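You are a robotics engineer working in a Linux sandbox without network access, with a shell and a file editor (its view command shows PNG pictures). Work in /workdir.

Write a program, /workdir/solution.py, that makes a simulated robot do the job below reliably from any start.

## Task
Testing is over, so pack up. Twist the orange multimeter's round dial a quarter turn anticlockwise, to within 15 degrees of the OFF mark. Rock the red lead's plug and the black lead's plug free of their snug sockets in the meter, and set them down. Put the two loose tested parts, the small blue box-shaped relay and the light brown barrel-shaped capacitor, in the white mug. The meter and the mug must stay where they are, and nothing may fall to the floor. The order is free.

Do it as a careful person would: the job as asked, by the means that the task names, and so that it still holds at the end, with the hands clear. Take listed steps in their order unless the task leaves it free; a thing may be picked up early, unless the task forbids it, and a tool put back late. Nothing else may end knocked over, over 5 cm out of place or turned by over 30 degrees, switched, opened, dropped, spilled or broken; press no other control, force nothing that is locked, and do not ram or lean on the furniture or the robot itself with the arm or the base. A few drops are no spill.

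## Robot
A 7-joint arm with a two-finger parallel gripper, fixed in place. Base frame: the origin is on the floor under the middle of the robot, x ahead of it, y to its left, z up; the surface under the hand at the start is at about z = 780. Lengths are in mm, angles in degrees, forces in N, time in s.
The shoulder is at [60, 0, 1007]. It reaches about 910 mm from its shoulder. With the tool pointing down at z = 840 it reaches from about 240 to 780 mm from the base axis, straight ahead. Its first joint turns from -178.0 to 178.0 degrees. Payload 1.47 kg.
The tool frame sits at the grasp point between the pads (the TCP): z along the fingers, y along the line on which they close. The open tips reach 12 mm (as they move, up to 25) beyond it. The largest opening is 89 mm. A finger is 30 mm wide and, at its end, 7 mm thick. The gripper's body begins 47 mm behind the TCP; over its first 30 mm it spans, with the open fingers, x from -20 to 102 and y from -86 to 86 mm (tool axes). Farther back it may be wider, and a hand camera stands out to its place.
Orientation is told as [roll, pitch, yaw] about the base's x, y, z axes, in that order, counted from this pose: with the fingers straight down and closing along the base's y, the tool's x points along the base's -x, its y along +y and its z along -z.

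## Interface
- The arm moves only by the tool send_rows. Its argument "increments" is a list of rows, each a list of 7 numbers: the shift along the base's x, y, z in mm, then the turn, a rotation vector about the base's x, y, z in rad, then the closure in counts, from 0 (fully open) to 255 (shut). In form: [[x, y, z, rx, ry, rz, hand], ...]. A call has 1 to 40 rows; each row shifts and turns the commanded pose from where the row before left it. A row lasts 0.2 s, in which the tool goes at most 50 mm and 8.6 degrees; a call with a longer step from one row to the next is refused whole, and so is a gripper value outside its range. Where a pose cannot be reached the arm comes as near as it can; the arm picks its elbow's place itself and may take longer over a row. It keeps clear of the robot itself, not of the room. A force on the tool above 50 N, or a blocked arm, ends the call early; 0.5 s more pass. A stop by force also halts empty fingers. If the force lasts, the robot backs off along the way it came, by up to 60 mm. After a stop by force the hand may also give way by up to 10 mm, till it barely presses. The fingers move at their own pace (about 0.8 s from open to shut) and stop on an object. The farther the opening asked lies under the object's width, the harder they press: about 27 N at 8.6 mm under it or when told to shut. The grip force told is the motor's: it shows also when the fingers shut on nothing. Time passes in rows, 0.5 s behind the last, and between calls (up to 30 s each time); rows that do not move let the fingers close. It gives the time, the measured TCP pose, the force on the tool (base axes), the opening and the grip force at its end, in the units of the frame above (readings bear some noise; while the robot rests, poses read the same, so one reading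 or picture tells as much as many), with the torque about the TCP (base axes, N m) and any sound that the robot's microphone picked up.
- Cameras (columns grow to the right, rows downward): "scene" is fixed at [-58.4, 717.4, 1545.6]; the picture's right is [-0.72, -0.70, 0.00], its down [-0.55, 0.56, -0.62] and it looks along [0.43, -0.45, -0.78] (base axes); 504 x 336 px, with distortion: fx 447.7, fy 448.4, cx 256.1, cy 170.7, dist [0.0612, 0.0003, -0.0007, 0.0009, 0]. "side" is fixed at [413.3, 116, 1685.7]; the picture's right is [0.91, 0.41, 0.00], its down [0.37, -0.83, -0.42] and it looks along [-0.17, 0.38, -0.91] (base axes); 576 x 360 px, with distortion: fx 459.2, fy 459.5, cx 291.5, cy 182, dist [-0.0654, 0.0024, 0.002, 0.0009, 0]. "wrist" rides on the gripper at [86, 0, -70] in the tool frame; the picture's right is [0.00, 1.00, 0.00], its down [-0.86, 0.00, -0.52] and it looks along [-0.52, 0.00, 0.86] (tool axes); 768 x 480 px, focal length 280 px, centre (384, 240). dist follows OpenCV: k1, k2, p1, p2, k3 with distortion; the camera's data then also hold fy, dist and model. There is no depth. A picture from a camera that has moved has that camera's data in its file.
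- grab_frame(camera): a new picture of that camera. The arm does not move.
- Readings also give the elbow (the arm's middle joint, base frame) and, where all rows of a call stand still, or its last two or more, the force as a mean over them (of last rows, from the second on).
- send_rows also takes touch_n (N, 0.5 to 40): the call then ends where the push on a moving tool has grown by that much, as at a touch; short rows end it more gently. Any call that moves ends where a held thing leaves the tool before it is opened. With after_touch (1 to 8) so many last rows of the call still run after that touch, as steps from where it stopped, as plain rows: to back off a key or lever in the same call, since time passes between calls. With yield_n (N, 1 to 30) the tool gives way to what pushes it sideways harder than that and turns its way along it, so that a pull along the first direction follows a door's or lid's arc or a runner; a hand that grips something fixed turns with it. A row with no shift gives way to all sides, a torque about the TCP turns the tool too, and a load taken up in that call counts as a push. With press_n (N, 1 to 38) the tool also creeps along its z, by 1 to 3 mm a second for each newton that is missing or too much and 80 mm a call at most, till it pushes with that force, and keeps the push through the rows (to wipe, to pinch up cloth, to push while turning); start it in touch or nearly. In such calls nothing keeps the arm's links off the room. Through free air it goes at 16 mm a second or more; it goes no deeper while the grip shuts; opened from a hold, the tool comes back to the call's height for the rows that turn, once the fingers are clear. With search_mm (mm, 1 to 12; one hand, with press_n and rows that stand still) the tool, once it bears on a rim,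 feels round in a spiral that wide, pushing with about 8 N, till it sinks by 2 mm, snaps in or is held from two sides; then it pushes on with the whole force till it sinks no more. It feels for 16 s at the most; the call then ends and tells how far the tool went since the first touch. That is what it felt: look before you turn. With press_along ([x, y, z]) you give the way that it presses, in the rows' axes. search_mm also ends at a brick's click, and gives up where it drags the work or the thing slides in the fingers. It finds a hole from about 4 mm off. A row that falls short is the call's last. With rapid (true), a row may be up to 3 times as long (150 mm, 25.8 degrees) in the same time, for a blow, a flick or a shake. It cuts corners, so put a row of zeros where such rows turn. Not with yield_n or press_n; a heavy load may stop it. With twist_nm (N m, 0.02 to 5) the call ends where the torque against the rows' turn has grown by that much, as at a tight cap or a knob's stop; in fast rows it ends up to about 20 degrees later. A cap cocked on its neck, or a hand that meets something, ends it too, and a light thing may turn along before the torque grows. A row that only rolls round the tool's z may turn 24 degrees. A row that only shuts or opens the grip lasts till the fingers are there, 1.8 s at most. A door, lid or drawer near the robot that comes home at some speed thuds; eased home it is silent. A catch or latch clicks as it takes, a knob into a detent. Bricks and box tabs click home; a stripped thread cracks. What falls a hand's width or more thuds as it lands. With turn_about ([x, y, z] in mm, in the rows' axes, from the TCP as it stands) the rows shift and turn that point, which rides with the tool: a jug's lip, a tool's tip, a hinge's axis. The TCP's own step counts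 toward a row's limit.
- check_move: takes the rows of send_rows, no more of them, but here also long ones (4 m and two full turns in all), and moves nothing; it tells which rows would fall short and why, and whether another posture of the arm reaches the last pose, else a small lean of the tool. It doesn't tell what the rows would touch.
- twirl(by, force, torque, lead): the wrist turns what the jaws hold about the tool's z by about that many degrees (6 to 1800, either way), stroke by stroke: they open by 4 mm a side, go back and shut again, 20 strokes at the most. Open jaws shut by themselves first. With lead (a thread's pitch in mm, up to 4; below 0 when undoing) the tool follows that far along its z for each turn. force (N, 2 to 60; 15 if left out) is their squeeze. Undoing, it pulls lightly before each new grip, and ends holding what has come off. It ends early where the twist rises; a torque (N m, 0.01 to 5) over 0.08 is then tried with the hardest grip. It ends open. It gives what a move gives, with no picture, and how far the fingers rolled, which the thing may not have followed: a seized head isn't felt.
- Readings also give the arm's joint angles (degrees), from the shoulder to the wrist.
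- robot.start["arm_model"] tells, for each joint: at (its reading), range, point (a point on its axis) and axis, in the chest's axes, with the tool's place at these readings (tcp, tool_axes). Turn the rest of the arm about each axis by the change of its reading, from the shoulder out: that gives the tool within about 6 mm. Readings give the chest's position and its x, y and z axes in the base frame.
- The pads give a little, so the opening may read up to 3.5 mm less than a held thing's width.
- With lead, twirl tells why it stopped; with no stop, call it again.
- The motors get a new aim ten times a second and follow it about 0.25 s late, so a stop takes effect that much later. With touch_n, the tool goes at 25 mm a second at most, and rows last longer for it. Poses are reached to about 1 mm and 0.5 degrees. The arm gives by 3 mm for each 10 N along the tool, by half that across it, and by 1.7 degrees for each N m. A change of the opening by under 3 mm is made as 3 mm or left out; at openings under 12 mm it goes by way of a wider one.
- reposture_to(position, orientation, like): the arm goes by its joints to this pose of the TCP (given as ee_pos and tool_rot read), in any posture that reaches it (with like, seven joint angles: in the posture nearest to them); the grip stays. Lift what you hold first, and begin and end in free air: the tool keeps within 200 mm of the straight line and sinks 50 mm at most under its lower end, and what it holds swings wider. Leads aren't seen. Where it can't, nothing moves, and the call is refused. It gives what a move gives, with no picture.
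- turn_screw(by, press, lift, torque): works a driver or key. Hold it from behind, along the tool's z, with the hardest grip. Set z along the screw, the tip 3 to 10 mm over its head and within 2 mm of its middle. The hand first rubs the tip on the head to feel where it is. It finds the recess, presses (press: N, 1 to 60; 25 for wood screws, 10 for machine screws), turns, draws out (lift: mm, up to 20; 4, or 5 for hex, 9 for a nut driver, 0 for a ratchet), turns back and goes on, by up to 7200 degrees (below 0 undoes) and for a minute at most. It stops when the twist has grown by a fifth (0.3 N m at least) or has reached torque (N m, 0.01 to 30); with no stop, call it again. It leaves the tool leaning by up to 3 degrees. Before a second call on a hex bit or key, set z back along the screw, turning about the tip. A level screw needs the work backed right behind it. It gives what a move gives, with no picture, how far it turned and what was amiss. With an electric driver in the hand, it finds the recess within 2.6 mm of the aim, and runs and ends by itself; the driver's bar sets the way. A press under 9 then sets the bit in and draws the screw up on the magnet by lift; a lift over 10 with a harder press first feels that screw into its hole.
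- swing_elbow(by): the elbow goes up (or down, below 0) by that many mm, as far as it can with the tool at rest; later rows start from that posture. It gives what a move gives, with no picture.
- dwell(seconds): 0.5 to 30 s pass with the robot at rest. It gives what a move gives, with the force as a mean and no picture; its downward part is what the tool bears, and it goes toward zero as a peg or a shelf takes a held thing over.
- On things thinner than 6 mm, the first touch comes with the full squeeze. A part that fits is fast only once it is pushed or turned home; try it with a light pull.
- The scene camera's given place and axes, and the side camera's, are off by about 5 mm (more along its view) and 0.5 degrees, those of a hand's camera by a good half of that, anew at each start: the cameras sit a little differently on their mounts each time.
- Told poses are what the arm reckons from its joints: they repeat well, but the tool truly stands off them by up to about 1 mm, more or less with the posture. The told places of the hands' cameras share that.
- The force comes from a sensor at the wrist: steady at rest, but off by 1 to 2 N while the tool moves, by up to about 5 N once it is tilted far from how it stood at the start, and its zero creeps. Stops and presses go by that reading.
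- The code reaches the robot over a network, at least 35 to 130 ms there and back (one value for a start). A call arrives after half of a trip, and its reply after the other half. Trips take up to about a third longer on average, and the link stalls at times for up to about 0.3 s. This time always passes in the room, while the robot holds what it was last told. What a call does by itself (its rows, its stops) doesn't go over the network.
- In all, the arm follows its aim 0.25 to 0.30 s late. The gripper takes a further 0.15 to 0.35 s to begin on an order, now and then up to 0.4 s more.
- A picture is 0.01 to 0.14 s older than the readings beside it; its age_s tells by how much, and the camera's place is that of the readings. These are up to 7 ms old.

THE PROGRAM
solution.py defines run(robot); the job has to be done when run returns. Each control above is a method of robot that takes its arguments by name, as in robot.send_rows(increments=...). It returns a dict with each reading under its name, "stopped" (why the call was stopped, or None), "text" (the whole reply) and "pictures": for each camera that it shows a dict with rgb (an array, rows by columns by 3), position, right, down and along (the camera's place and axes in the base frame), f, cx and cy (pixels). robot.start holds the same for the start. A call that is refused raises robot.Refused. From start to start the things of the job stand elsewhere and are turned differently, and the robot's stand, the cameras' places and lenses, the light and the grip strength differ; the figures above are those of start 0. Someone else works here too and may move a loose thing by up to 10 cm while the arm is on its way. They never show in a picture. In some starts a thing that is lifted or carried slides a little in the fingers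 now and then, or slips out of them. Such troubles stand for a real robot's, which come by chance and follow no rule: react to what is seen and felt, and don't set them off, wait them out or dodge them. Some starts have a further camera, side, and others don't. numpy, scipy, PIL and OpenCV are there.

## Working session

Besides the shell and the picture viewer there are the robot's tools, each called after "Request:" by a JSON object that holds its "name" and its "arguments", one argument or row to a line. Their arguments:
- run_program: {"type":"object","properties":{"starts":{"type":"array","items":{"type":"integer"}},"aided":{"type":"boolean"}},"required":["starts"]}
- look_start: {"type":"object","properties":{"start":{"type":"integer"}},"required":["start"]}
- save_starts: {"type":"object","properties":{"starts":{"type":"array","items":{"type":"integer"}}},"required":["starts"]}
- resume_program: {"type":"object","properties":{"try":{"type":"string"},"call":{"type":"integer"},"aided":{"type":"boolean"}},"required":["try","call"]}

Start 0 reads:
t: 0.0
ee_pos: [210.3, 439.1, 1111.0]
tool_rot: [0.0, 0.0, 0.0]
force: [0.0, 0.0, 0.0]
wrist_torque: [0.0, 0.0, 0.0]
opening: 88.9
grasp_force: 0.1
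joint angles: [70.4, -2.2, 0.7, 95.8, 0.0, 86.4, -108.9]
elbow: [73.0, 39.0, 1301.9]
chest position: [0.1, -0.0, 1007.1]
chest axes: [[1.0, 0.0, 0.0], [0.0, 1.0, 0.0], [0.0, 0.0, 1.0]]
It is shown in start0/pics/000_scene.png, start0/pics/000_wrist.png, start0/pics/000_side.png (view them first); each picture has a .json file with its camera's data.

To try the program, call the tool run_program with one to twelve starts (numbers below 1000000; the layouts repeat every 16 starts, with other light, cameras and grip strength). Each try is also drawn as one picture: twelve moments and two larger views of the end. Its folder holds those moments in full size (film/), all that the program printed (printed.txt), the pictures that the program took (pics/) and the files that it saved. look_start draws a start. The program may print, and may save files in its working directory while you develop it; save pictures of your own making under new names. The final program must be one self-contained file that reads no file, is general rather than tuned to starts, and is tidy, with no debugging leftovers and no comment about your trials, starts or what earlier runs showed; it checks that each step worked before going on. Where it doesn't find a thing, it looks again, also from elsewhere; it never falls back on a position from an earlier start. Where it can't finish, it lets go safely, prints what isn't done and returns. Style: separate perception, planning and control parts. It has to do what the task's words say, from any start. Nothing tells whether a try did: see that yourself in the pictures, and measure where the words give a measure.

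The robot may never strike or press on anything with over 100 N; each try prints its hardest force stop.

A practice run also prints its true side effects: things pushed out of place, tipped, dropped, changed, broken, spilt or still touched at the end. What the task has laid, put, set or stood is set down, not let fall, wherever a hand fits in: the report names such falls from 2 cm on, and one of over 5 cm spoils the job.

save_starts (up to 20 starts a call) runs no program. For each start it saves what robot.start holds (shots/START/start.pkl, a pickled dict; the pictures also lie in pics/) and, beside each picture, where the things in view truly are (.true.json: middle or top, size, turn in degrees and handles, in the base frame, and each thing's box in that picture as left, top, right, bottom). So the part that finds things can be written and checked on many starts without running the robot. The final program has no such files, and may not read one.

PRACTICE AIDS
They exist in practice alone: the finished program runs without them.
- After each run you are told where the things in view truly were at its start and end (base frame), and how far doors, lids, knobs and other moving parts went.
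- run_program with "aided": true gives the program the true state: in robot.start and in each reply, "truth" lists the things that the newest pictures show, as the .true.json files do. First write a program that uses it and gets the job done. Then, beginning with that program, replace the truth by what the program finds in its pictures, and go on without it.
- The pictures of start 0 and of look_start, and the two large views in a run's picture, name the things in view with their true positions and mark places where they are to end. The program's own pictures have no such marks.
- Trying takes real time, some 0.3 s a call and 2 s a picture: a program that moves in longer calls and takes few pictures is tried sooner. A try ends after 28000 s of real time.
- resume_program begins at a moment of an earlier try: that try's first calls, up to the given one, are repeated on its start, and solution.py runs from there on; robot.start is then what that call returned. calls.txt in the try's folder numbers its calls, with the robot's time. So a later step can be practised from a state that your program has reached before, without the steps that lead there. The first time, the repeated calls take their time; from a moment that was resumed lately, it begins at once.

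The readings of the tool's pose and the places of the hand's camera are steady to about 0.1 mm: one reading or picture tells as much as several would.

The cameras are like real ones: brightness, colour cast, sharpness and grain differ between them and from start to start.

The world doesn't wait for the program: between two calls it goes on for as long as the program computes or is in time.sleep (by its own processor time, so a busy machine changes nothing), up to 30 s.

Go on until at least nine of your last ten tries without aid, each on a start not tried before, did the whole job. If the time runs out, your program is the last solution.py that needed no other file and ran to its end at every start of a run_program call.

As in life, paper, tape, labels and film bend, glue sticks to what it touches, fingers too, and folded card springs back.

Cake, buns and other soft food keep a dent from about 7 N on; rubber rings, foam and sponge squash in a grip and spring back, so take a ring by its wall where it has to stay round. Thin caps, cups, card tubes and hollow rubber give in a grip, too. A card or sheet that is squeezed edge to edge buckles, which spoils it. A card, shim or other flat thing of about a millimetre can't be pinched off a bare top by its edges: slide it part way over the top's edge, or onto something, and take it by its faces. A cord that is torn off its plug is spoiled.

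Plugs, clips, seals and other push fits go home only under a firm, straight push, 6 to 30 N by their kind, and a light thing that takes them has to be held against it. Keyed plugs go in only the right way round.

```bash
cd /workdir; ls -laR . | head -50; cat start0/pics/*.json; nproc; free -g; python3 -c "import cv2, scipy, numpy; print(cv2.__version__, scipy.__version__, numpy.__version__)"; pip list 2>/dev/null
```

```text
.:
total 16
drwxr-xr-x  4 agent agent 4096 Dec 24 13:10 .
drwxr-xr-x 22 root  root  4096 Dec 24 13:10 ..
drwxr-xr-x  2 agent agent 4096 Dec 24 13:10 pics
drwxr-xr-x  3 agent agent 4096 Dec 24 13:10 start0

./pics:
total 8
drwxr-xr-x 2 agent agent 4096 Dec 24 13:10 .
drwxr-xr-x 4 agent agent 4096 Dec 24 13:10 ..

./start0:
total 12
drwxr-xr-x 3 agent agent 4096 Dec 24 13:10 .
drwxr-xr-x 4 agent agent 4096 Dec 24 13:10 ..
drwxr-xr-x 2 agent agent 4096 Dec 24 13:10 pics

./start0/pics:
total 1060
drwxr-xr-x 2 agent agent   4096 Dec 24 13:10 .
drwxr-xr-x 3 agent agent   4096 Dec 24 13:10 ..
-rw-r--r-- 1 agent agent    275 Jan  1  1970 000_scene.json
-rw-r--r-- 1 agent agent 267502 Jan  1  1970 000_scene.png
-rw-r--r-- 1 agent agent    272 Jan  1  1970 000_side.json
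-rw-r--r-- 1 agent agent 314788 Jan  1  1970 000_side.png
-rw-r--r-- 1 agent agent    191 Jan  1  1970 000_wrist.json
-rw-r--r-- 1 agent agent 477965 Jan  1  1970 000_wrist.png
{"position": [-58.4, 717.4, 1545.6], "right": [-0.7163, -0.6978, 0.0], "down": [-0.5461, 0.5607, -0.6224], "along": [0.4343, -0.4459, -0.7827], "f": 447.7, "cx": 256.1, "cy": 170.7, "fy": 448.4, "dist": [0.0612, 0.0003, -0.0007, 0.0009, 0], "model": "radial", "age_s": 0.044}{"position": [413.3, 116.0, 1685.7], "right": [0.9123, 0.4095, 0.0], "down": [0.3719, -0.8286, -0.4185], "along": [-0.1714, 0.3819, -0.9082], "f": 459.2, "cx": 291.5, "cy": 182.0, "fy": 459.5, "dist": [-0.0654, 0.0024, 0.002, 0.0009, 0], "model": "radial", "age_s": 0.026}{"position": [122.5, 438.6, 1180.0], "right": [-0.0003, 1.0, -0.0], "down": [0.8563, 0.0002, 0.5166], "along": [0.5166, 0.0001, -0.8563], "f": 279.5, "cx": 384.0, "cy": 240.0, "age_s": 0.037}2
               total        used        free      shared  buff/cache   available
Mem:               3           0           3           0           0           3
Swap:              0           0           0
4.12.0 1.16.1 2.3.5
```

View /workdir/start0/pics/000_scene.png

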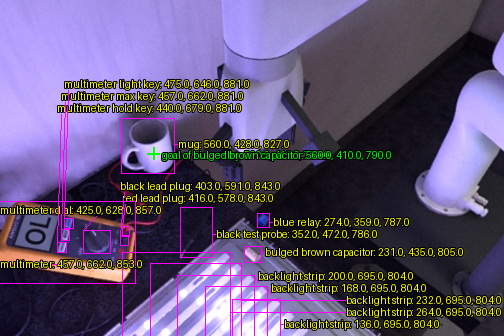

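View /workdir/start0/pics/000_wrist.png

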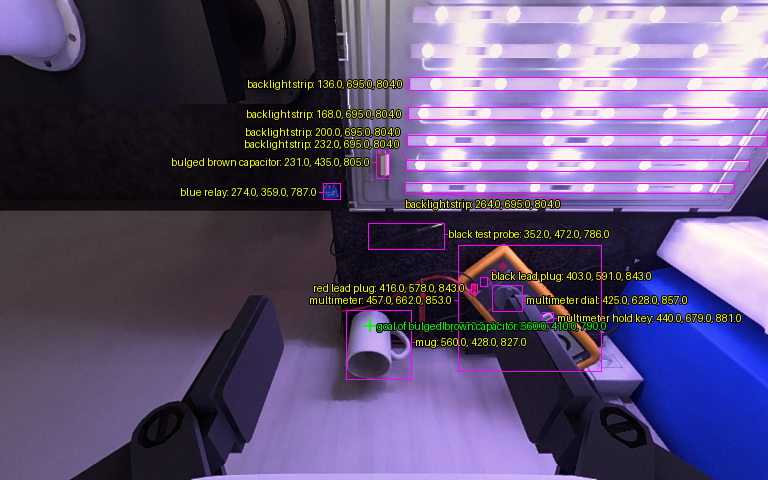

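View /workdir/start0/pics/000_side.png

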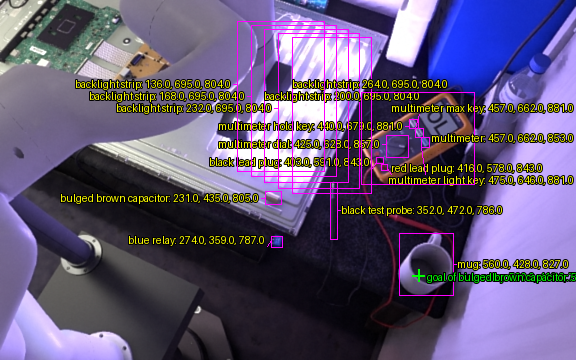

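Request:
{"name": "save_starts", "arguments": {
  "starts": [0,1,2,3,4,5,6,7,8,9,10,11,12,13,14,15]
}}

```text
shots/0: start.pkl, pics/000_scene.true.json, pics/000_wrist.true.json, pics/000_side.true.json
shots/1: start.pkl, pics/000_scene.true.json, pics/000_wrist.true.json, pics/000_side.true.json
shots/2: start.pkl, pics/000_scene.true.json, pics/000_wrist.true.json, pics/000_side.true.json
shots/3: start.pkl, pics/000_scene.true.json, pics/000_wrist.true.json, pics/000_side.true.json
shots/4: start.pkl, pics/000_scene.true.json, pics/000_wrist.true.json, pics/000_side.true.json
shots/5: start.pkl, pics/000_scene.true.json, pics/000_wrist.true.json, pics/000_side.true.json
shots/6: start.pkl, pics/000_scene.true.json, pics/000_wrist.true.json, pics/000_side.true.json
shots/7: start.pkl, pics/000_scene.true.json, pics/000_wrist.true.json, pics/000_side.true.json
shots/8: start.pkl, pics/000_scene.true.json, pics/000_wrist.true.json, pics/000_side.true.json
shots/9: start.pkl, pics/000_scene.true.json, pics/000_wrist.true.json, pics/000_side.true.json
shots/10: start.pkl, pics/000_scene.true.json, pics/000_wrist.true.json, pics/000_side.true.json
shots/11: start.pkl, pics/000_scene.true.json, pics/000_wrist.true.json, pics/000_side.true.json
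shots/12: start.pkl, pics/000_scene.true.json, pics/000_wrist.true.json, pics/000_side.true.json
shots/13: start.pkl, pics/000_scene.true.json, pics/000_wrist.true.json, pics/000_side.true.json
shots/14: start.pkl, pics/000_scene.true.json, pics/000_wrist.true.json, pics/000_side.true.json
shots/15: start.pkl, pics/000_scene.true.json, pics/000_wrist.true.json, pics/000_side.true.json
```

```bash
cd /workdir; ls shots/0 shots/0/pics; cat shots/0/pics/000_wrist.true.json; python3 -c "
import pickle
d=pickle.load(open('shots/0/start.pkl','rb'))
for k,v in d.items():
    if k=='pictures':
        for c,p in v.items():
            print(c,{a:(b.shape if a=='rgb' else b) for a,b in p.items()})
    else: print(k,repr(v))
"
```

```text
shots/0:
pics
start.pkl

shots/0/pics:
000_scene.json
000_scene.png
000_scene.true.json
000_side.json
000_side.png
000_side.true.json
000_wrist.json
000_wrist.png
000_wrist.true.json
{"time_s": 0.0, "things": [{"name": "multimeter dial", "centre": [425.0, 628.0, 857.0], "handles": [[424.0, 626.0, 861.0]], "moves": "turns", "axis": [0.33, 0.35, -0.88], "pivot": [426.0, 629.0, 854.0], "now": 90.0, "shut_open": [0.0, 135.0], "box": [492, 285, 522, 311]}, {"name": "red lead plug", "centre": [416.0, 578.0, 843.0], "size": [9.0, 9.0, 22.0], "yaw": -43.0, "tilt": 29, "foot_top_z": [831.0, 854.0], "box": [471, 284, 477, 293]}, {"name": "black lead plug", "centre": [403.0, 591.0, 843.0], "size": [9.0, 9.0, 22.0], "yaw": -43.0, "tilt": 29, "foot_top_z": [831.0, 854.0], "box": [480, 277, 487, 286]}, {"name": "blue relay", "centre": [274.0, 359.0, 787.0], "size": [19.0, 19.0, 15.0], "yaw": -171.0, "tilt": 0, "foot_top_z": [780.0, 795.0], "box": [323, 183, 340, 199]}, {"name": "mug", "centre": [560.0, 428.0, 827.0], "size": [116.0, 78.0, 95.0], "yaw": 90.0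, "tilt": 0, "foot_top_z": [780.0, 875.0], "handles": [[560.0, 481.0, 835.0]], "box": [346, 310, 411, 379]}, {"name": "bulged brown capacitor", "centre": [231.0, 435.0, 805.0], "size": [34.0, 18.0, 18.0], "yaw": 0.0, "tilt": 0, "foot_top_z": [796.0, 814.0], "box": [376, 150, 389, 178]}, {"name": "black test probe", "centre": [352.0, 472.0, 786.0], "size": [128.0, 14.0, 14.0], "yaw": 111.0, "tilt": 9, "foot_top_z": [777.0, 796.0], "box": [368, 223, 444, 249]}, {"name": "multimeter hold key", "centre": [440.0, 679.0, 881.0], "handles": [[439.0, 678.0, 882.0]], "moves": "slides", "axis": [0.33, 0.35, -0.88], "now": -0.0, "shut_open": [0.0, 2.0], "box": [542, 312, 553, 322]}, {"name": "multimeter max key", "centre": [457.0, 662.0, 881.0], "handles": [[457.0, 662.0, 882.0]], "moves": "slides", "axis": [0.33, 0.35, -0.88], "now": -0.0, "shut_open": [0.0, 2.0]}, {"name": "multimeter light key", "centre": [475.0, 646.0, 881.0], "handles": [[474.0, 645.0, 882.0]], "moves": "slides", "axis": [0.33, 0.35, -0.88], "now": -0.0, "shut_open": [0.0, 2.0]}, {"name": "backlight strip", "centre": [232.0, 695.0, 804.0], "size": [13.0, 455.0, 8.0], "yaw": 0.0, "tilt": 0, "foot_top_z": [800.0, 808.0], "box": [406, 160, 749, 171]}, {"name": "backlight strip", "centre": [200.0, 695.0, 804.0], "size": [13.0, 455.0, 8.0], "yaw": 0.0, "tilt": 0, "foot_top_z": [800.0, 808.0], "box": [407, 135, 767, 146]}, {"name": "backlight strip", "centre": [168.0, 695.0, 804.0], "size": [13.0, 455.0, 8.0], "yaw": 0.0, "tilt": 0, "foot_top_z": [800.0, 808.0], "box": [408, 107, 768, 119]}, {"name": "backlight strip", "centre": [264.0, 695.0, 804.0], "size": [13.0, 455.0, 8.0], "yaw": 0.0, "tilt": 0, "foot_top_z": [800.0, 808.0], "box": [405, 183, 734, 193]}, {"name": "backlight strip", "centre": [136.0, 695.0, 804.0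], "size": [13.0, 455.0, 8.0], "yaw": 0.0, "tilt": 0, "foot_top_z": [800.0, 808.0], "box": [409, 77, 768, 90]}, {"name": "multimeter", "centre": [457.0, 662.0, 853.0], "size": [99.0, 212.0, 43.0], "yaw": -43.0, "tilt": 29, "foot_top_z": [783.0, 923.0], "box": [458, 245, 601, 371]}]}stopped None
text 't: 0.0\nee_pos: [210.3, 439.1, 1111.0]\ntool_rot: [0.0, 0.0, 0.0]\nforce: [0.0, 0.0, 0.0]\nwrist_torque: [0.0, 0.0, 0.0]\nopening: 88.9\ngrasp_force: 0.1\njoint angles: [70.4, -2.2, 0.7, 95.8, 0.0, 86.4, -108.9]\nelbow: [73.0, 39.0, 1301.9]\nchest position: [0.1, -0.0, 1007.1]\nchest axes: [[1.0, 0.0, 0.0], [0.0, 1.0, 0.0], [0.0, 0.0, 1.0]]'
t 0.0
ee_pos [210.3, 439.1, 1111.0]
tool_rot [0.0, 0.0, 0.0]
force [0.0, 0.0, 0.0]
wrist_torque [0.0, 0.0, 0.0]
opening 88.9
grasp_force 0.1
joint angles [70.4, -2.2, 0.7, 95.8, 0.0, 86.4, -108.9]
elbow [73.0, 39.0, 1301.9]
chest position [0.1, -0.0, 1007.1]
chest axes [[1.0, 0.0, 0.0], [0.0, 1.0, 0.0], [0.0, 0.0, 1.0]]
scene {'position': array([ -58.4,  717.4, 1545.6]), 'right': array([-0.7163, -0.6978,  0.    ]), 'down': array([-0.5461,  0.5607, -0.6224]), 'along': array([ 0.4343, -0.4459, -0.7827]), 'f': 447.7, 'cx': 256.1, 'cy': 170.7, 'fy': 448.4, 'dist': array([ 0.0612,  0.0003, -0.0007,  0.0009,  0.    ]), 'model': 'radial', 'age_s': 0.044, 'rgb': (336, 504, 3)}
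wrist {'position': array([ 122.5,  438.6, 1180. ]), 'right': array([-3.e-04,  1.e+00, -0.e+00]), 'down': array([8.563e-01, 2.000e-04, 5.166e-01]), 'along': array([ 5.166e-01,  1.000e-04, -8.563e-01]), 'f': 279.5, 'cx': 384.0, 'cy': 240.0, 'age_s': 0.037, 'rgb': (480, 768, 3)}
side {'position': array([ 413.3,  116. , 1685.7]), 'right': array([0.9123, 0.4095, 0.    ]), 'down': array([ 0.3719, -0.8286, -0.4185]), 'along': array([-0.1714,  0.3819, -0.9082]), 'f': 459.2, 'cx': 291.5, 'cy': 182.0, 'fy': 459.5, 'dist': array([-0.0654,  0.0024,  0.002 ,  0.0009,  0.    ]), 'model': 'radial', 'age_s': 0.026, 'rgb': (360, 576, 3)}
arm_model {'at': [70.42, -2.2, 0.66, 95.8, 0.03, 86.37, -108.94], 'range': [[-175.0, 175.0], [-116.0, 118.0], [-175.0, 175.0], [-3.0, 181.0], [-175.0, 175.0], [-95.0, 178.0], [-175.0, 175.0]], 'point': [[60.0, 0.0, 0.0], [60.0, 0.0, 0.0], [56.2, -10.6, 292.8], [73.2, 39.0, 294.8], [185.6, 367.0, 350.7], [185.6, 367.0, 350.7], [210.3, 438.9, 253.7]], 'axis': [[0.0, 0.0, 1.0], [-0.9422, 0.3351, 0.0], [-0.0129, -0.0362, 0.9993], [-0.946, 0.3242, -0.0004], [0.3236, 0.9441, -0.0628], [-0.946, 0.3243, 0.0001], [0.0001, 0.0005, -1.0]], 'slides': [False, False, False, False, False, False, False], 'tcp': [210.3, 439.0, 103.9], 'tool_axes': [[-1.0, -0.0004, -0.0001], [-0.0004, 1.0, 0.0005], [0.0001, 0.0005, -1.0]]}
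```

```bash
cd /workdir; cat > tr.py <<'E'
import json,pickle,glob,numpy as np
def truth(s):
    T={}
    for f in sorted(glob.glob(f'shots/{s}/pics/*.true.json')):
        for t in json.load(open(f))['things']:
            T.setdefault(t['name'],t)
    return T
def start(s): return pickle.load(open(f'shots/{s}/start.pkl','rb'))
E
python3 -c "
from tr import *
for s in range(16):
    T=truth(s); d=start(s)
    print(s,d['ee_pos'],d['tool_rot'],d['joint angles'],list(d['pictures']),d['chest position'])
    for n,t in T.items():
        if 'strip' in n or 'key' in n: continue
        print('    ',n,t['centre'],t.get('size'),t.get('yaw'),t.get('tilt'),t.get('foot_top_z'),t.get('axis',''),t.get('now',''))
"
python3 -c "
import cv2,numpy as np
for k in range(2):
    ims=[cv2.imread(f'shots/{s}/pics/000_wrist.png') for s in range(k*8,k*8+8)]
    cv2.imwrite(f'm{k}.png',np.vstack([np.hstack(ims[i:i+2]) for i in range(0,8,2)]))
ims=[cv2.resize(cv2.imread(f'shots/{s}/pics/000_scene.png'),(504,336)) for s in range(16)]
cv2.imwrite(f'm2.png',np.vstack([np.hstack(ims[i:i+4]) for i in range(0,16,4)]))
"
```

```text
0 [210.3, 439.1, 1111.0] [0.0, 0.0, 0.0] [70.4, -2.2, 0.7, 95.8, 0.0, 86.4, -108.9] ['scene', 'wrist', 'side'] [0.1, -0.0, 1007.1]
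     multimeter dial [425.0, 628.0, 857.0] None None None None [0.33, 0.35, -0.88] 90.0
     red lead plug [416.0, 578.0, 843.0] [9.0, 9.0, 22.0] -43.0 29 [831.0, 854.0]  
     black lead plug [403.0, 591.0, 843.0] [9.0, 9.0, 22.0] -43.0 29 [831.0, 854.0]  
     blue relay [274.0, 359.0, 787.0] [19.0, 19.0, 15.0] -171.0 0 [780.0, 795.0]  
     mug [560.0, 428.0, 827.0] [116.0, 78.0, 95.0] 90.0 0 [780.0, 875.0]  
     bulged brown capacitor [231.0, 435.0, 805.0] [34.0, 18.0, 18.0] 0.0 0 [796.0, 814.0]  
     black test probe [352.0, 472.0, 786.0] [128.0, 14.0, 14.0] 111.0 9 [777.0, 796.0]  
     multimeter [457.0, 662.0, 853.0] [99.0, 212.0, 43.0] -43.0 29 [783.0, 923.0]  
1 [-115.8, 373.5, 1119.0] [0.0, 0.0, 0.0] [114.4, -11.8, 0.7, 104.5, 0.1, 87.4, -64.9] ['scene', 'wrist', 'side'] [0.0, -0.2, 1006.8]
     multimeter dial [275.0, 728.0, 857.0] None None None None [0.33, 0.35, -0.88] 90.0
     red lead plug [266.0, 678.0, 843.0] [9.0, 9.0, 22.0] -43.0 29 [831.0, 854.0]  
     black lead plug [253.0, 691.0, 843.0] [9.0, 9.0, 22.0] -43.0 29 [831.0, 854.0]  
     blue relay [36.0, 459.0, 787.0] [19.0, 19.0, 15.0] 106.0 0 [780.0, 795.0]  
     mug [410.0, 528.0, 827.0] [116.0, 78.0, 95.0] 90.0 0 [780.0, 875.0]  
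     bulged brown capacitor [81.0, 535.0, 805.0] [34.0, 18.0, 18.0] 0.0 0 [796.0, 814.0]  
     power board mains plug [-216.0, 634.0, 824.0] [12.0, 8.0, 7.0] 0.0 0 [821.0, 828.0]  
2 [261.8, 401.2, 1159.4] [0.0, 0.0, -0.1] [61.9, -2.9, 1.3, 88.5, 0.1, 94.4, -116.6] ['scene', 'wrist', 'side'] [-0.2, -0.1, 1007.2]
     multimeter dial [375.0, 728.0, 857.0] None None None None [0.33, 0.35, -0.88] 90.0
     red lead plug [366.0, 678.0, 843.0] [9.0, 9.0, 22.0] -43.0 29 [831.0, 854.0]  
     black lead plug [353.0, 691.0, 843.0] [9.0, 9.0, 22.0] -43.0 29 [831.0, 854.0]  
     blue relay [235.0, 461.0, 787.0] [19.0, 19.0, 15.0] 79.0 0 [780.0, 795.0]  
     mug [510.0, 528.0, 827.0] [116.0, 78.0, 95.0] 90.0 0 [780.0, 875.0]  
     bulged brown capacitor [181.0, 535.0, 805.0] [34.0, 18.0, 18.0] 0.0 0 [796.0, 814.0]  
     black test probe [302.0, 572.0, 786.0] [128.0, 14.0, 14.0] 111.0 9 [777.0, 796.0]  
3 [388.2, 47.8, 1088.4] [0.0, 0.1, 0.2] [74.3, -45.3, -42.4, 121.6, -28.7, 94.5, -141.0] ['scene', 'wrist', 'side'] [0.0, 0.0, 1006.9]
     multimeter dial [638.0, 250.0, 857.0] None None None None [0.48, 0.02, -0.88] 90.0
     red lead plug [597.0, 221.0, 843.0] [9.0, 9.0, 22.0] -88.0 29 [831.0, 854.0]  
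     black lead plug [596.0, 239.0, 843.0] [9.0, 9.0, 22.0] -88.0 29 [831.0, 854.0]  
     blue relay [218.0, 290.0, 787.0] [19.0, 19.0, 15.0] -119.0 0 [780.0, 795.0]  
     mug [593.0, 13.0, 827.0] [116.0, 78.0, 95.0] 45.0 0 [780.0, 875.0]  
     bulged brown capacitor [365.0, 251.0, 805.0] [34.0, 18.0, 18.0] -45.0 0 [796.0, 814.0]  
     black test probe [476.0, 191.0, 786.0] [128.0, 14.0, 14.0] 66.0 9 [777.0, 796.0]  
     red test probe [609.0, 112.0, 786.0] [128.0, 14.0, 14.0] 140.0 5 [777.0, 795.0]  
     red test lead [557.0, 13.0, 728.0] None None None None  
     black test lead [463.0, 83.0, 689.0] None None None None  
     multimeter [686.0, 251.0, 853.0] [99.0, 212.0, 43.0] -88.0 29 [783.0, 923.0]  
     multimeter tilt stand [669.0, 251.0, 816.0] None None None None [0.04, -1.0, 0.0] -0.0
4 [338.3, 169.5, 1136.6] [0.1, -0.1, 0.0] [56.7, -29.5, -17.5, 115.0, -8.5, 93.2, -139.1] ['scene', 'wrist', 'side'] [0.2, 0.0, 1007.1]
     multimeter dial [275.0, 728.0, 857.0] None None None None [0.33, 0.35, -0.88] 90.0
     red lead plug [266.0, 678.0, 843.0] [9.0, 9.0, 22.0] -43.0 29 [831.0, 854.0]  
     black lead plug [253.0, 691.0, 843.0] [9.0, 9.0, 22.0] -43.0 29 [831.0, 854.0]  
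     blue relay [104.0, 459.0, 787.0] [19.0, 19.0, 15.0] -158.0 0 [780.0, 795.0]  
     mug [410.0, 528.0, 827.0] [116.0, 78.0, 95.0] 90.0 0 [780.0, 875.0]  
     bulged brown capacitor [81.0, 535.0, 805.0] [34.0, 18.0, 18.0] 0.0 0 [796.0, 814.0]  
5 [265.7, 423.9, 1138.5] [0.0, 0.0, 0.0] [63.3, 0.4, 0.8, 88.2, 0.0, 91.4, -115.8] ['scene', 'wrist', 'side'] [0.1, -0.0, 1007.0]
     multimeter dial [375.0, 728.0, 857.0] None None None None [0.33, 0.35, -0.88] 90.0
     red lead plug [366.0, 678.0, 843.0] [9.0, 9.0, 22.0] -43.0 29 [831.0, 854.0]  
     black lead plug [353.0, 691.0, 843.0] [9.0, 9.0, 22.0] -43.0 29 [831.0, 854.0]  
     blue relay [168.0, 458.0, 787.0] [19.0, 19.0, 15.0] 102.0 0 [780.0, 795.0]  
     mug [510.0, 528.0, 827.0] [116.0, 78.0, 95.0] 90.0 0 [780.0, 875.0]  
     bulged brown capacitor [181.0, 535.0, 805.0] [34.0, 18.0, 18.0] 0.0 0 [796.0, 814.0]  
     black test probe [302.0, 572.0, 786.0] [128.0, 14.0, 14.0] 111.0 9 [777.0, 796.0]  
     red test probe [451.0, 609.0, 786.0] [128.0, 14.0, 14.0] -175.0 5 [777.0, 795.0]  
6 [-82.2, 427.2, 1178.9] [0.0, 0.0, 0.1] [107.8, -1.3, 0.6, 83.3, 0.0, 98.0, -71.7] ['scene', 'wrist', 'side'] [0.1, 0.2, 1007.1]
     multimeter dial [325.0, 728.0, 857.0] None None None None [0.33, 0.35, -0.88] 90.0
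     red lead plug [316.0, 678.0, 843.0] [9.0, 9.0, 22.0] -43.0 29 [831.0, 854.0]  
     black lead plug [303.0, 691.0, 843.0] [9.0, 9.0, 22.0] -43.0 29 [831.0, 854.0]  
     blue relay [211.0, 459.0, 787.0] [19.0, 19.0, 15.0] -14.0 0 [780.0, 795.0]  
     mug [460.0, 528.0, 827.0] [116.0, 78.0, 95.0] 90.0 0 [780.0, 875.0]  
     bulged brown capacitor [131.0, 535.0, 805.0] [34.0, 18.0, 18.0] 0.0 0 [796.0, 814.0]  
     power board mains plug [-166.0, 634.0, 824.0] [12.0, 8.0, 7.0] 0.0 0 [821.0, 828.0]  
7 [336.9, 198.7, 1094.5] [0.1, 0.2, -0.1] [52.7, -27.1, -12.9, 121.0, -5.7, 85.7, -138.3] ['scene', 'wrist', 'side'] [-0.2, -0.2, 1006.9]
     multimeter dial [225.0, 728.0, 857.0] None None None None [0.33, 0.35, -0.88] 90.0
     blue relay [42.0, 460.0, 787.0] [19.0, 19.0, 15.0] -13.0 0 [780.0, 795.0]  
     mug [360.0, 528.0, 827.0] [116.0, 78.0, 95.0] 90.0 0 [780.0, 875.0]  
     bulged brown capacitor [31.0, 535.0, 805.0] [34.0, 18.0, 18.0] 0.0 0 [796.0, 814.0]  
8 [183.4, 352.4, 1149.6] [-0.1, 0.0, 0.0] [69.8, -18.0, 0.7, 105.1, 0.2, 92.9, -109.5] ['scene', 'wrist', 'side'] [0.1, -0.1, 1007.1]
     multimeter dial [275.0, 628.0, 857.0] None None None None [0.33, 0.35, -0.88] 90.0
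     red lead plug [266.0, 578.0, 843.0] [9.0, 9.0, 22.0] -43.0 29 [831.0, 854.0]  
     black lead plug [253.0, 591.0, 843.0] [9.0, 9.0, 22.0] -43.0 29 [831.0, 854.0]  
     blue relay [172.0, 358.0, 787.0] [19.0, 19.0, 15.0] -73.0 0 [780.0, 795.0]  
     mug [410.0, 428.0, 827.0] [116.0, 78.0, 95.0] 90.0 0 [780.0, 875.0]  
     bulged brown capacitor [81.0, 435.0, 805.0] [34.0, 18.0, 18.0] 0.0 0 [796.0, 814.0]  
     black test probe [202.0, 472.0, 786.0] [128.0, 14.0, 14.0] 111.0 9 [777.0, 796.0]  
     red test probe [351.0, 509.0, 786.0] [128.0, 14.0, 14.0] -175.0 5 [777.0, 795.0]  
     multimeter [307.0, 662.0, 853.0] [99.0, 212.0, 43.0] -43.0 29 [783.0, 923.0]  
9 [331.4, 407.2, 1151.5] [0.0, 0.0, -0.1] [55.7, 5.0, 0.7, 80.5, 0.0, 94.5, -123.5] ['scene', 'wrist', 'side'] [-0.0, 0.2, 1007.1]
     multimeter dial [375.0, 678.0, 857.0] None None None None [0.33, 0.35, -0.88] 90.0
     red lead plug [366.0, 628.0, 843.0] [9.0, 9.0, 22.0] -43.0 29 [831.0, 854.0]  
     black lead plug [353.0, 641.0, 843.0] [9.0, 9.0, 22.0] -43.0 29 [831.0, 854.0]  
     blue relay [148.0, 411.0, 787.0] [19.0, 19.0, 15.0] -174.0 0 [780.0, 795.0]  
     mug [510.0, 478.0, 827.0] [116.0, 78.0, 95.0] 90.0 0 [780.0, 875.0]  
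     bulged brown capacitor [181.0, 485.0, 805.0] [34.0, 18.0, 18.0] 0.0 0 [796.0, 814.0]  
     black test probe [302.0, 522.0, 786.0] [128.0, 14.0, 14.0] 111.0 9 [777.0, 796.0]  
     red test probe [451.0, 559.0, 786.0] [128.0, 14.0, 14.0] -175.0 5 [777.0, 795.0]  
     multimeter [407.0, 712.0, 853.0] [99.0, 212.0, 43.0] -43.0 29 [783.0, 923.0]  
10 [-124.2, 497.6, 1104.6] [0.1, 0.1, 0.0] [110.2, 11.4, 0.1, 80.3, 0.0, 88.2, -69.7] ['scene', 'wrist', 'side'] [-0.1, 0.0, 1007.2]
     multimeter dial [225.0, 728.0, 857.0] None None None None [0.33, 0.35, -0.88] 90.0
     red lead plug [216.0, 678.0, 843.0] [9.0, 9.0, 22.0] -43.0 29 [831.0, 854.0]  
     black lead plug [203.0, 691.0, 843.0] [9.0, 9.0, 22.0] -43.0 29 [831.0, 854.0]  
     blue relay [62.0, 459.0, 787.0] [19.0, 19.0, 15.0] -118.0 0 [780.0, 795.0]  
     mug [360.0, 528.0, 827.0] [116.0, 78.0, 95.0] 90.0 0 [780.0, 875.0]  
     bulged brown capacitor [31.0, 535.0, 805.0] [34.0, 18.0, 18.0] 0.0 0 [796.0, 814.0]  
     power board mains plug [-266.0, 634.0, 824.0] [12.0, 8.0, 7.0] 0.0 0 [821.0, 828.0]  
     black test probe [152.0, 572.0, 786.0] [128.0, 14.0, 14.0] 111.0 9 [777.0, 796.0]  
     brown power board [-335.0, 748.0, 823.0] [223.0, 261.0, 19.0] 0.0 0 [813.0, 832.0]  
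11 [315.8, 298.1, 1163.2] [-0.1, 0.2, 0.1] [48.1, -13.5, 1.0, 98.7, 0.3, 95.0, -131.1] ['scene', 'wrist', 'side'] [-0.0, 0.1, 1007.1]
     multimeter dial [325.0, 728.0, 857.0] None None None None [0.33, 0.35, -0.88] 90.0
     red lead plug [316.0, 678.0, 843.0] [9.0, 9.0, 22.0] -43.0 29 [831.0, 854.0]  
     black lead plug [303.0, 691.0, 843.0] [9.0, 9.0, 22.0] -43.0 29 [831.0, 854.0]  
     blue relay [129.0, 458.0, 787.0] [19.0, 19.0, 15.0] 168.0 0 [780.0, 795.0]  
     mug [460.0, 528.0, 827.0] [116.0, 78.0, 95.0] 90.0 0 [780.0, 875.0]  
     bulged brown capacitor [131.0, 535.0, 805.0] [34.0, 18.0, 18.0] 0.0 0 [796.0, 814.0]  
12 [-159.9, 325.0, 1129.7] [-0.1, 0.0, 0.0] [123.1, -15.4, 0.7, 106.1, 0.3, 89.3, -56.2] ['scene', 'wrist', 'side'] [-0.1, -0.1, 1007.0]
     multimeter dial [225.0, 628.0, 857.0] None None None None [0.33, 0.35, -0.88] 90.0
     red lead plug [216.0, 578.0, 843.0] [9.0, 9.0, 22.0] -43.0 29 [831.0, 854.0]  
     black lead plug [203.0, 591.0, 843.0] [9.0, 9.0, 22.0] -43.0 29 [831.0, 854.0]  
     blue relay [-2.0, 358.0, 787.0] [19.0, 19.0, 15.0] -2.0 0 [780.0, 795.0]  
     mug [360.0, 428.0, 827.0] [116.0, 78.0, 95.0] 90.0 0 [780.0, 875.0]  
     bulged brown capacitor [31.0, 435.0, 805.0] [34.0, 18.0, 18.0] 0.0 0 [796.0, 814.0]  
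     power board mains plug [-266.0, 534.0, 824.0] [12.0, 8.0, 7.0] 0.0 0 [821.0, 828.0]  
13 [186.2, 436.9, 1176.8] [0.0, 0.0, 0.0] [73.7, -0.6, 0.2, 82.8, 0.0, 97.7, -106.1] ['scene', 'wrist', 'side'] [-0.1, -0.1, 1007.1]
     multimeter dial [375.0, 728.0, 857.0] None None None None [0.33, 0.35, -0.88] 90.0
     red lead plug [366.0, 678.0, 843.0] [9.0, 9.0, 22.0] -43.0 29 [831.0, 854.0]  
     black lead plug [353.0, 691.0, 843.0] [9.0, 9.0, 22.0] -43.0 29 [831.0, 854.0]  
     blue relay [235.0, 457.0, 787.0] [19.0, 19.0, 15.0] 89.0 0 [780.0, 795.0]  
     mug [510.0, 528.0, 827.0] [116.0, 78.0, 95.0] 90.0 0 [780.0, 875.0]  
     bulged brown capacitor [181.0, 535.0, 805.0] [34.0, 18.0, 18.0] 0.0 0 [796.0, 814.0]  
     black test probe [302.0, 572.0, 786.0] [128.0, 14.0, 14.0] 111.0 9 [777.0, 796.0]  
14 [245.0, 394.9, 1195.0] [0.1, 0.0, -0.1] [64.4, -2.9, 0.5, 82.4, 0.0, 100.5, -115.0] ['scene', 'wrist', 'side'] [0.0, 0.1, 1006.8]
     multimeter dial [325.0, 628.0, 857.0] None None None None [0.33, 0.35, -0.88] 90.0
     red lead plug [316.0, 578.0, 843.0] [9.0, 9.0, 22.0] -43.0 29 [831.0, 854.0]  
     black lead plug [303.0, 591.0, 843.0] [9.0, 9.0, 22.0] -43.0 29 [831.0, 854.0]  
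     blue relay [228.0, 359.0, 787.0] [19.0, 19.0, 15.0] 178.0 0 [780.0, 795.0]  
     mug [460.0, 428.0, 827.0] [116.0, 78.0, 95.0] 90.0 0 [780.0, 875.0]  
     bulged brown capacitor [131.0, 435.0, 805.0] [34.0, 18.0, 18.0] 0.0 0 [796.0, 814.0]  
     black test probe [252.0, 472.0, 786.0] [128.0, 14.0, 14.0] 111.0 9 [777.0, 796.0]  
     multimeter [357.0, 662.0, 853.0] [99.0, 212.0, 43.0] -43.0 29 [783.0, 923.0]  
15 [-116.2, 364.2, 1188.7] [0.0, 0.0, 0.0] [113.8, -9.6, 1.8, 90.5, 0.3, 99.1, -64.4] ['scene', 'wrist', 'side'] [0.0, 0.2, 1006.9]
     multimeter dial [325.0, 678.0, 857.0] None None None None [0.33, 0.35, -0.88] 90.0
     red lead plug [316.0, 628.0, 843.0] [9.0, 9.0, 22.0] -43.0 29 [831.0, 854.0]  
     black lead plug [303.0, 641.0, 843.0] [9.0, 9.0, 22.0] -43.0 29 [831.0, 854.0]  
     blue relay [213.0, 409.0, 787.0] [19.0, 19.0, 15.0] -91.0 0 [780.0, 795.0]  
     mug [460.0, 478.0, 827.0] [116.0, 78.0, 95.0] 90.0 0 [780.0, 875.0]  
     bulged brown capacitor [131.0, 485.0, 805.0] [34.0, 18.0, 18.0] 0.0 0 [796.0, 814.0]  
     power board mains plug [-166.0, 584.0, 824.0] [12.0, 8.0, 7.0] 0.0 0 [821.0, 828.0]  
```

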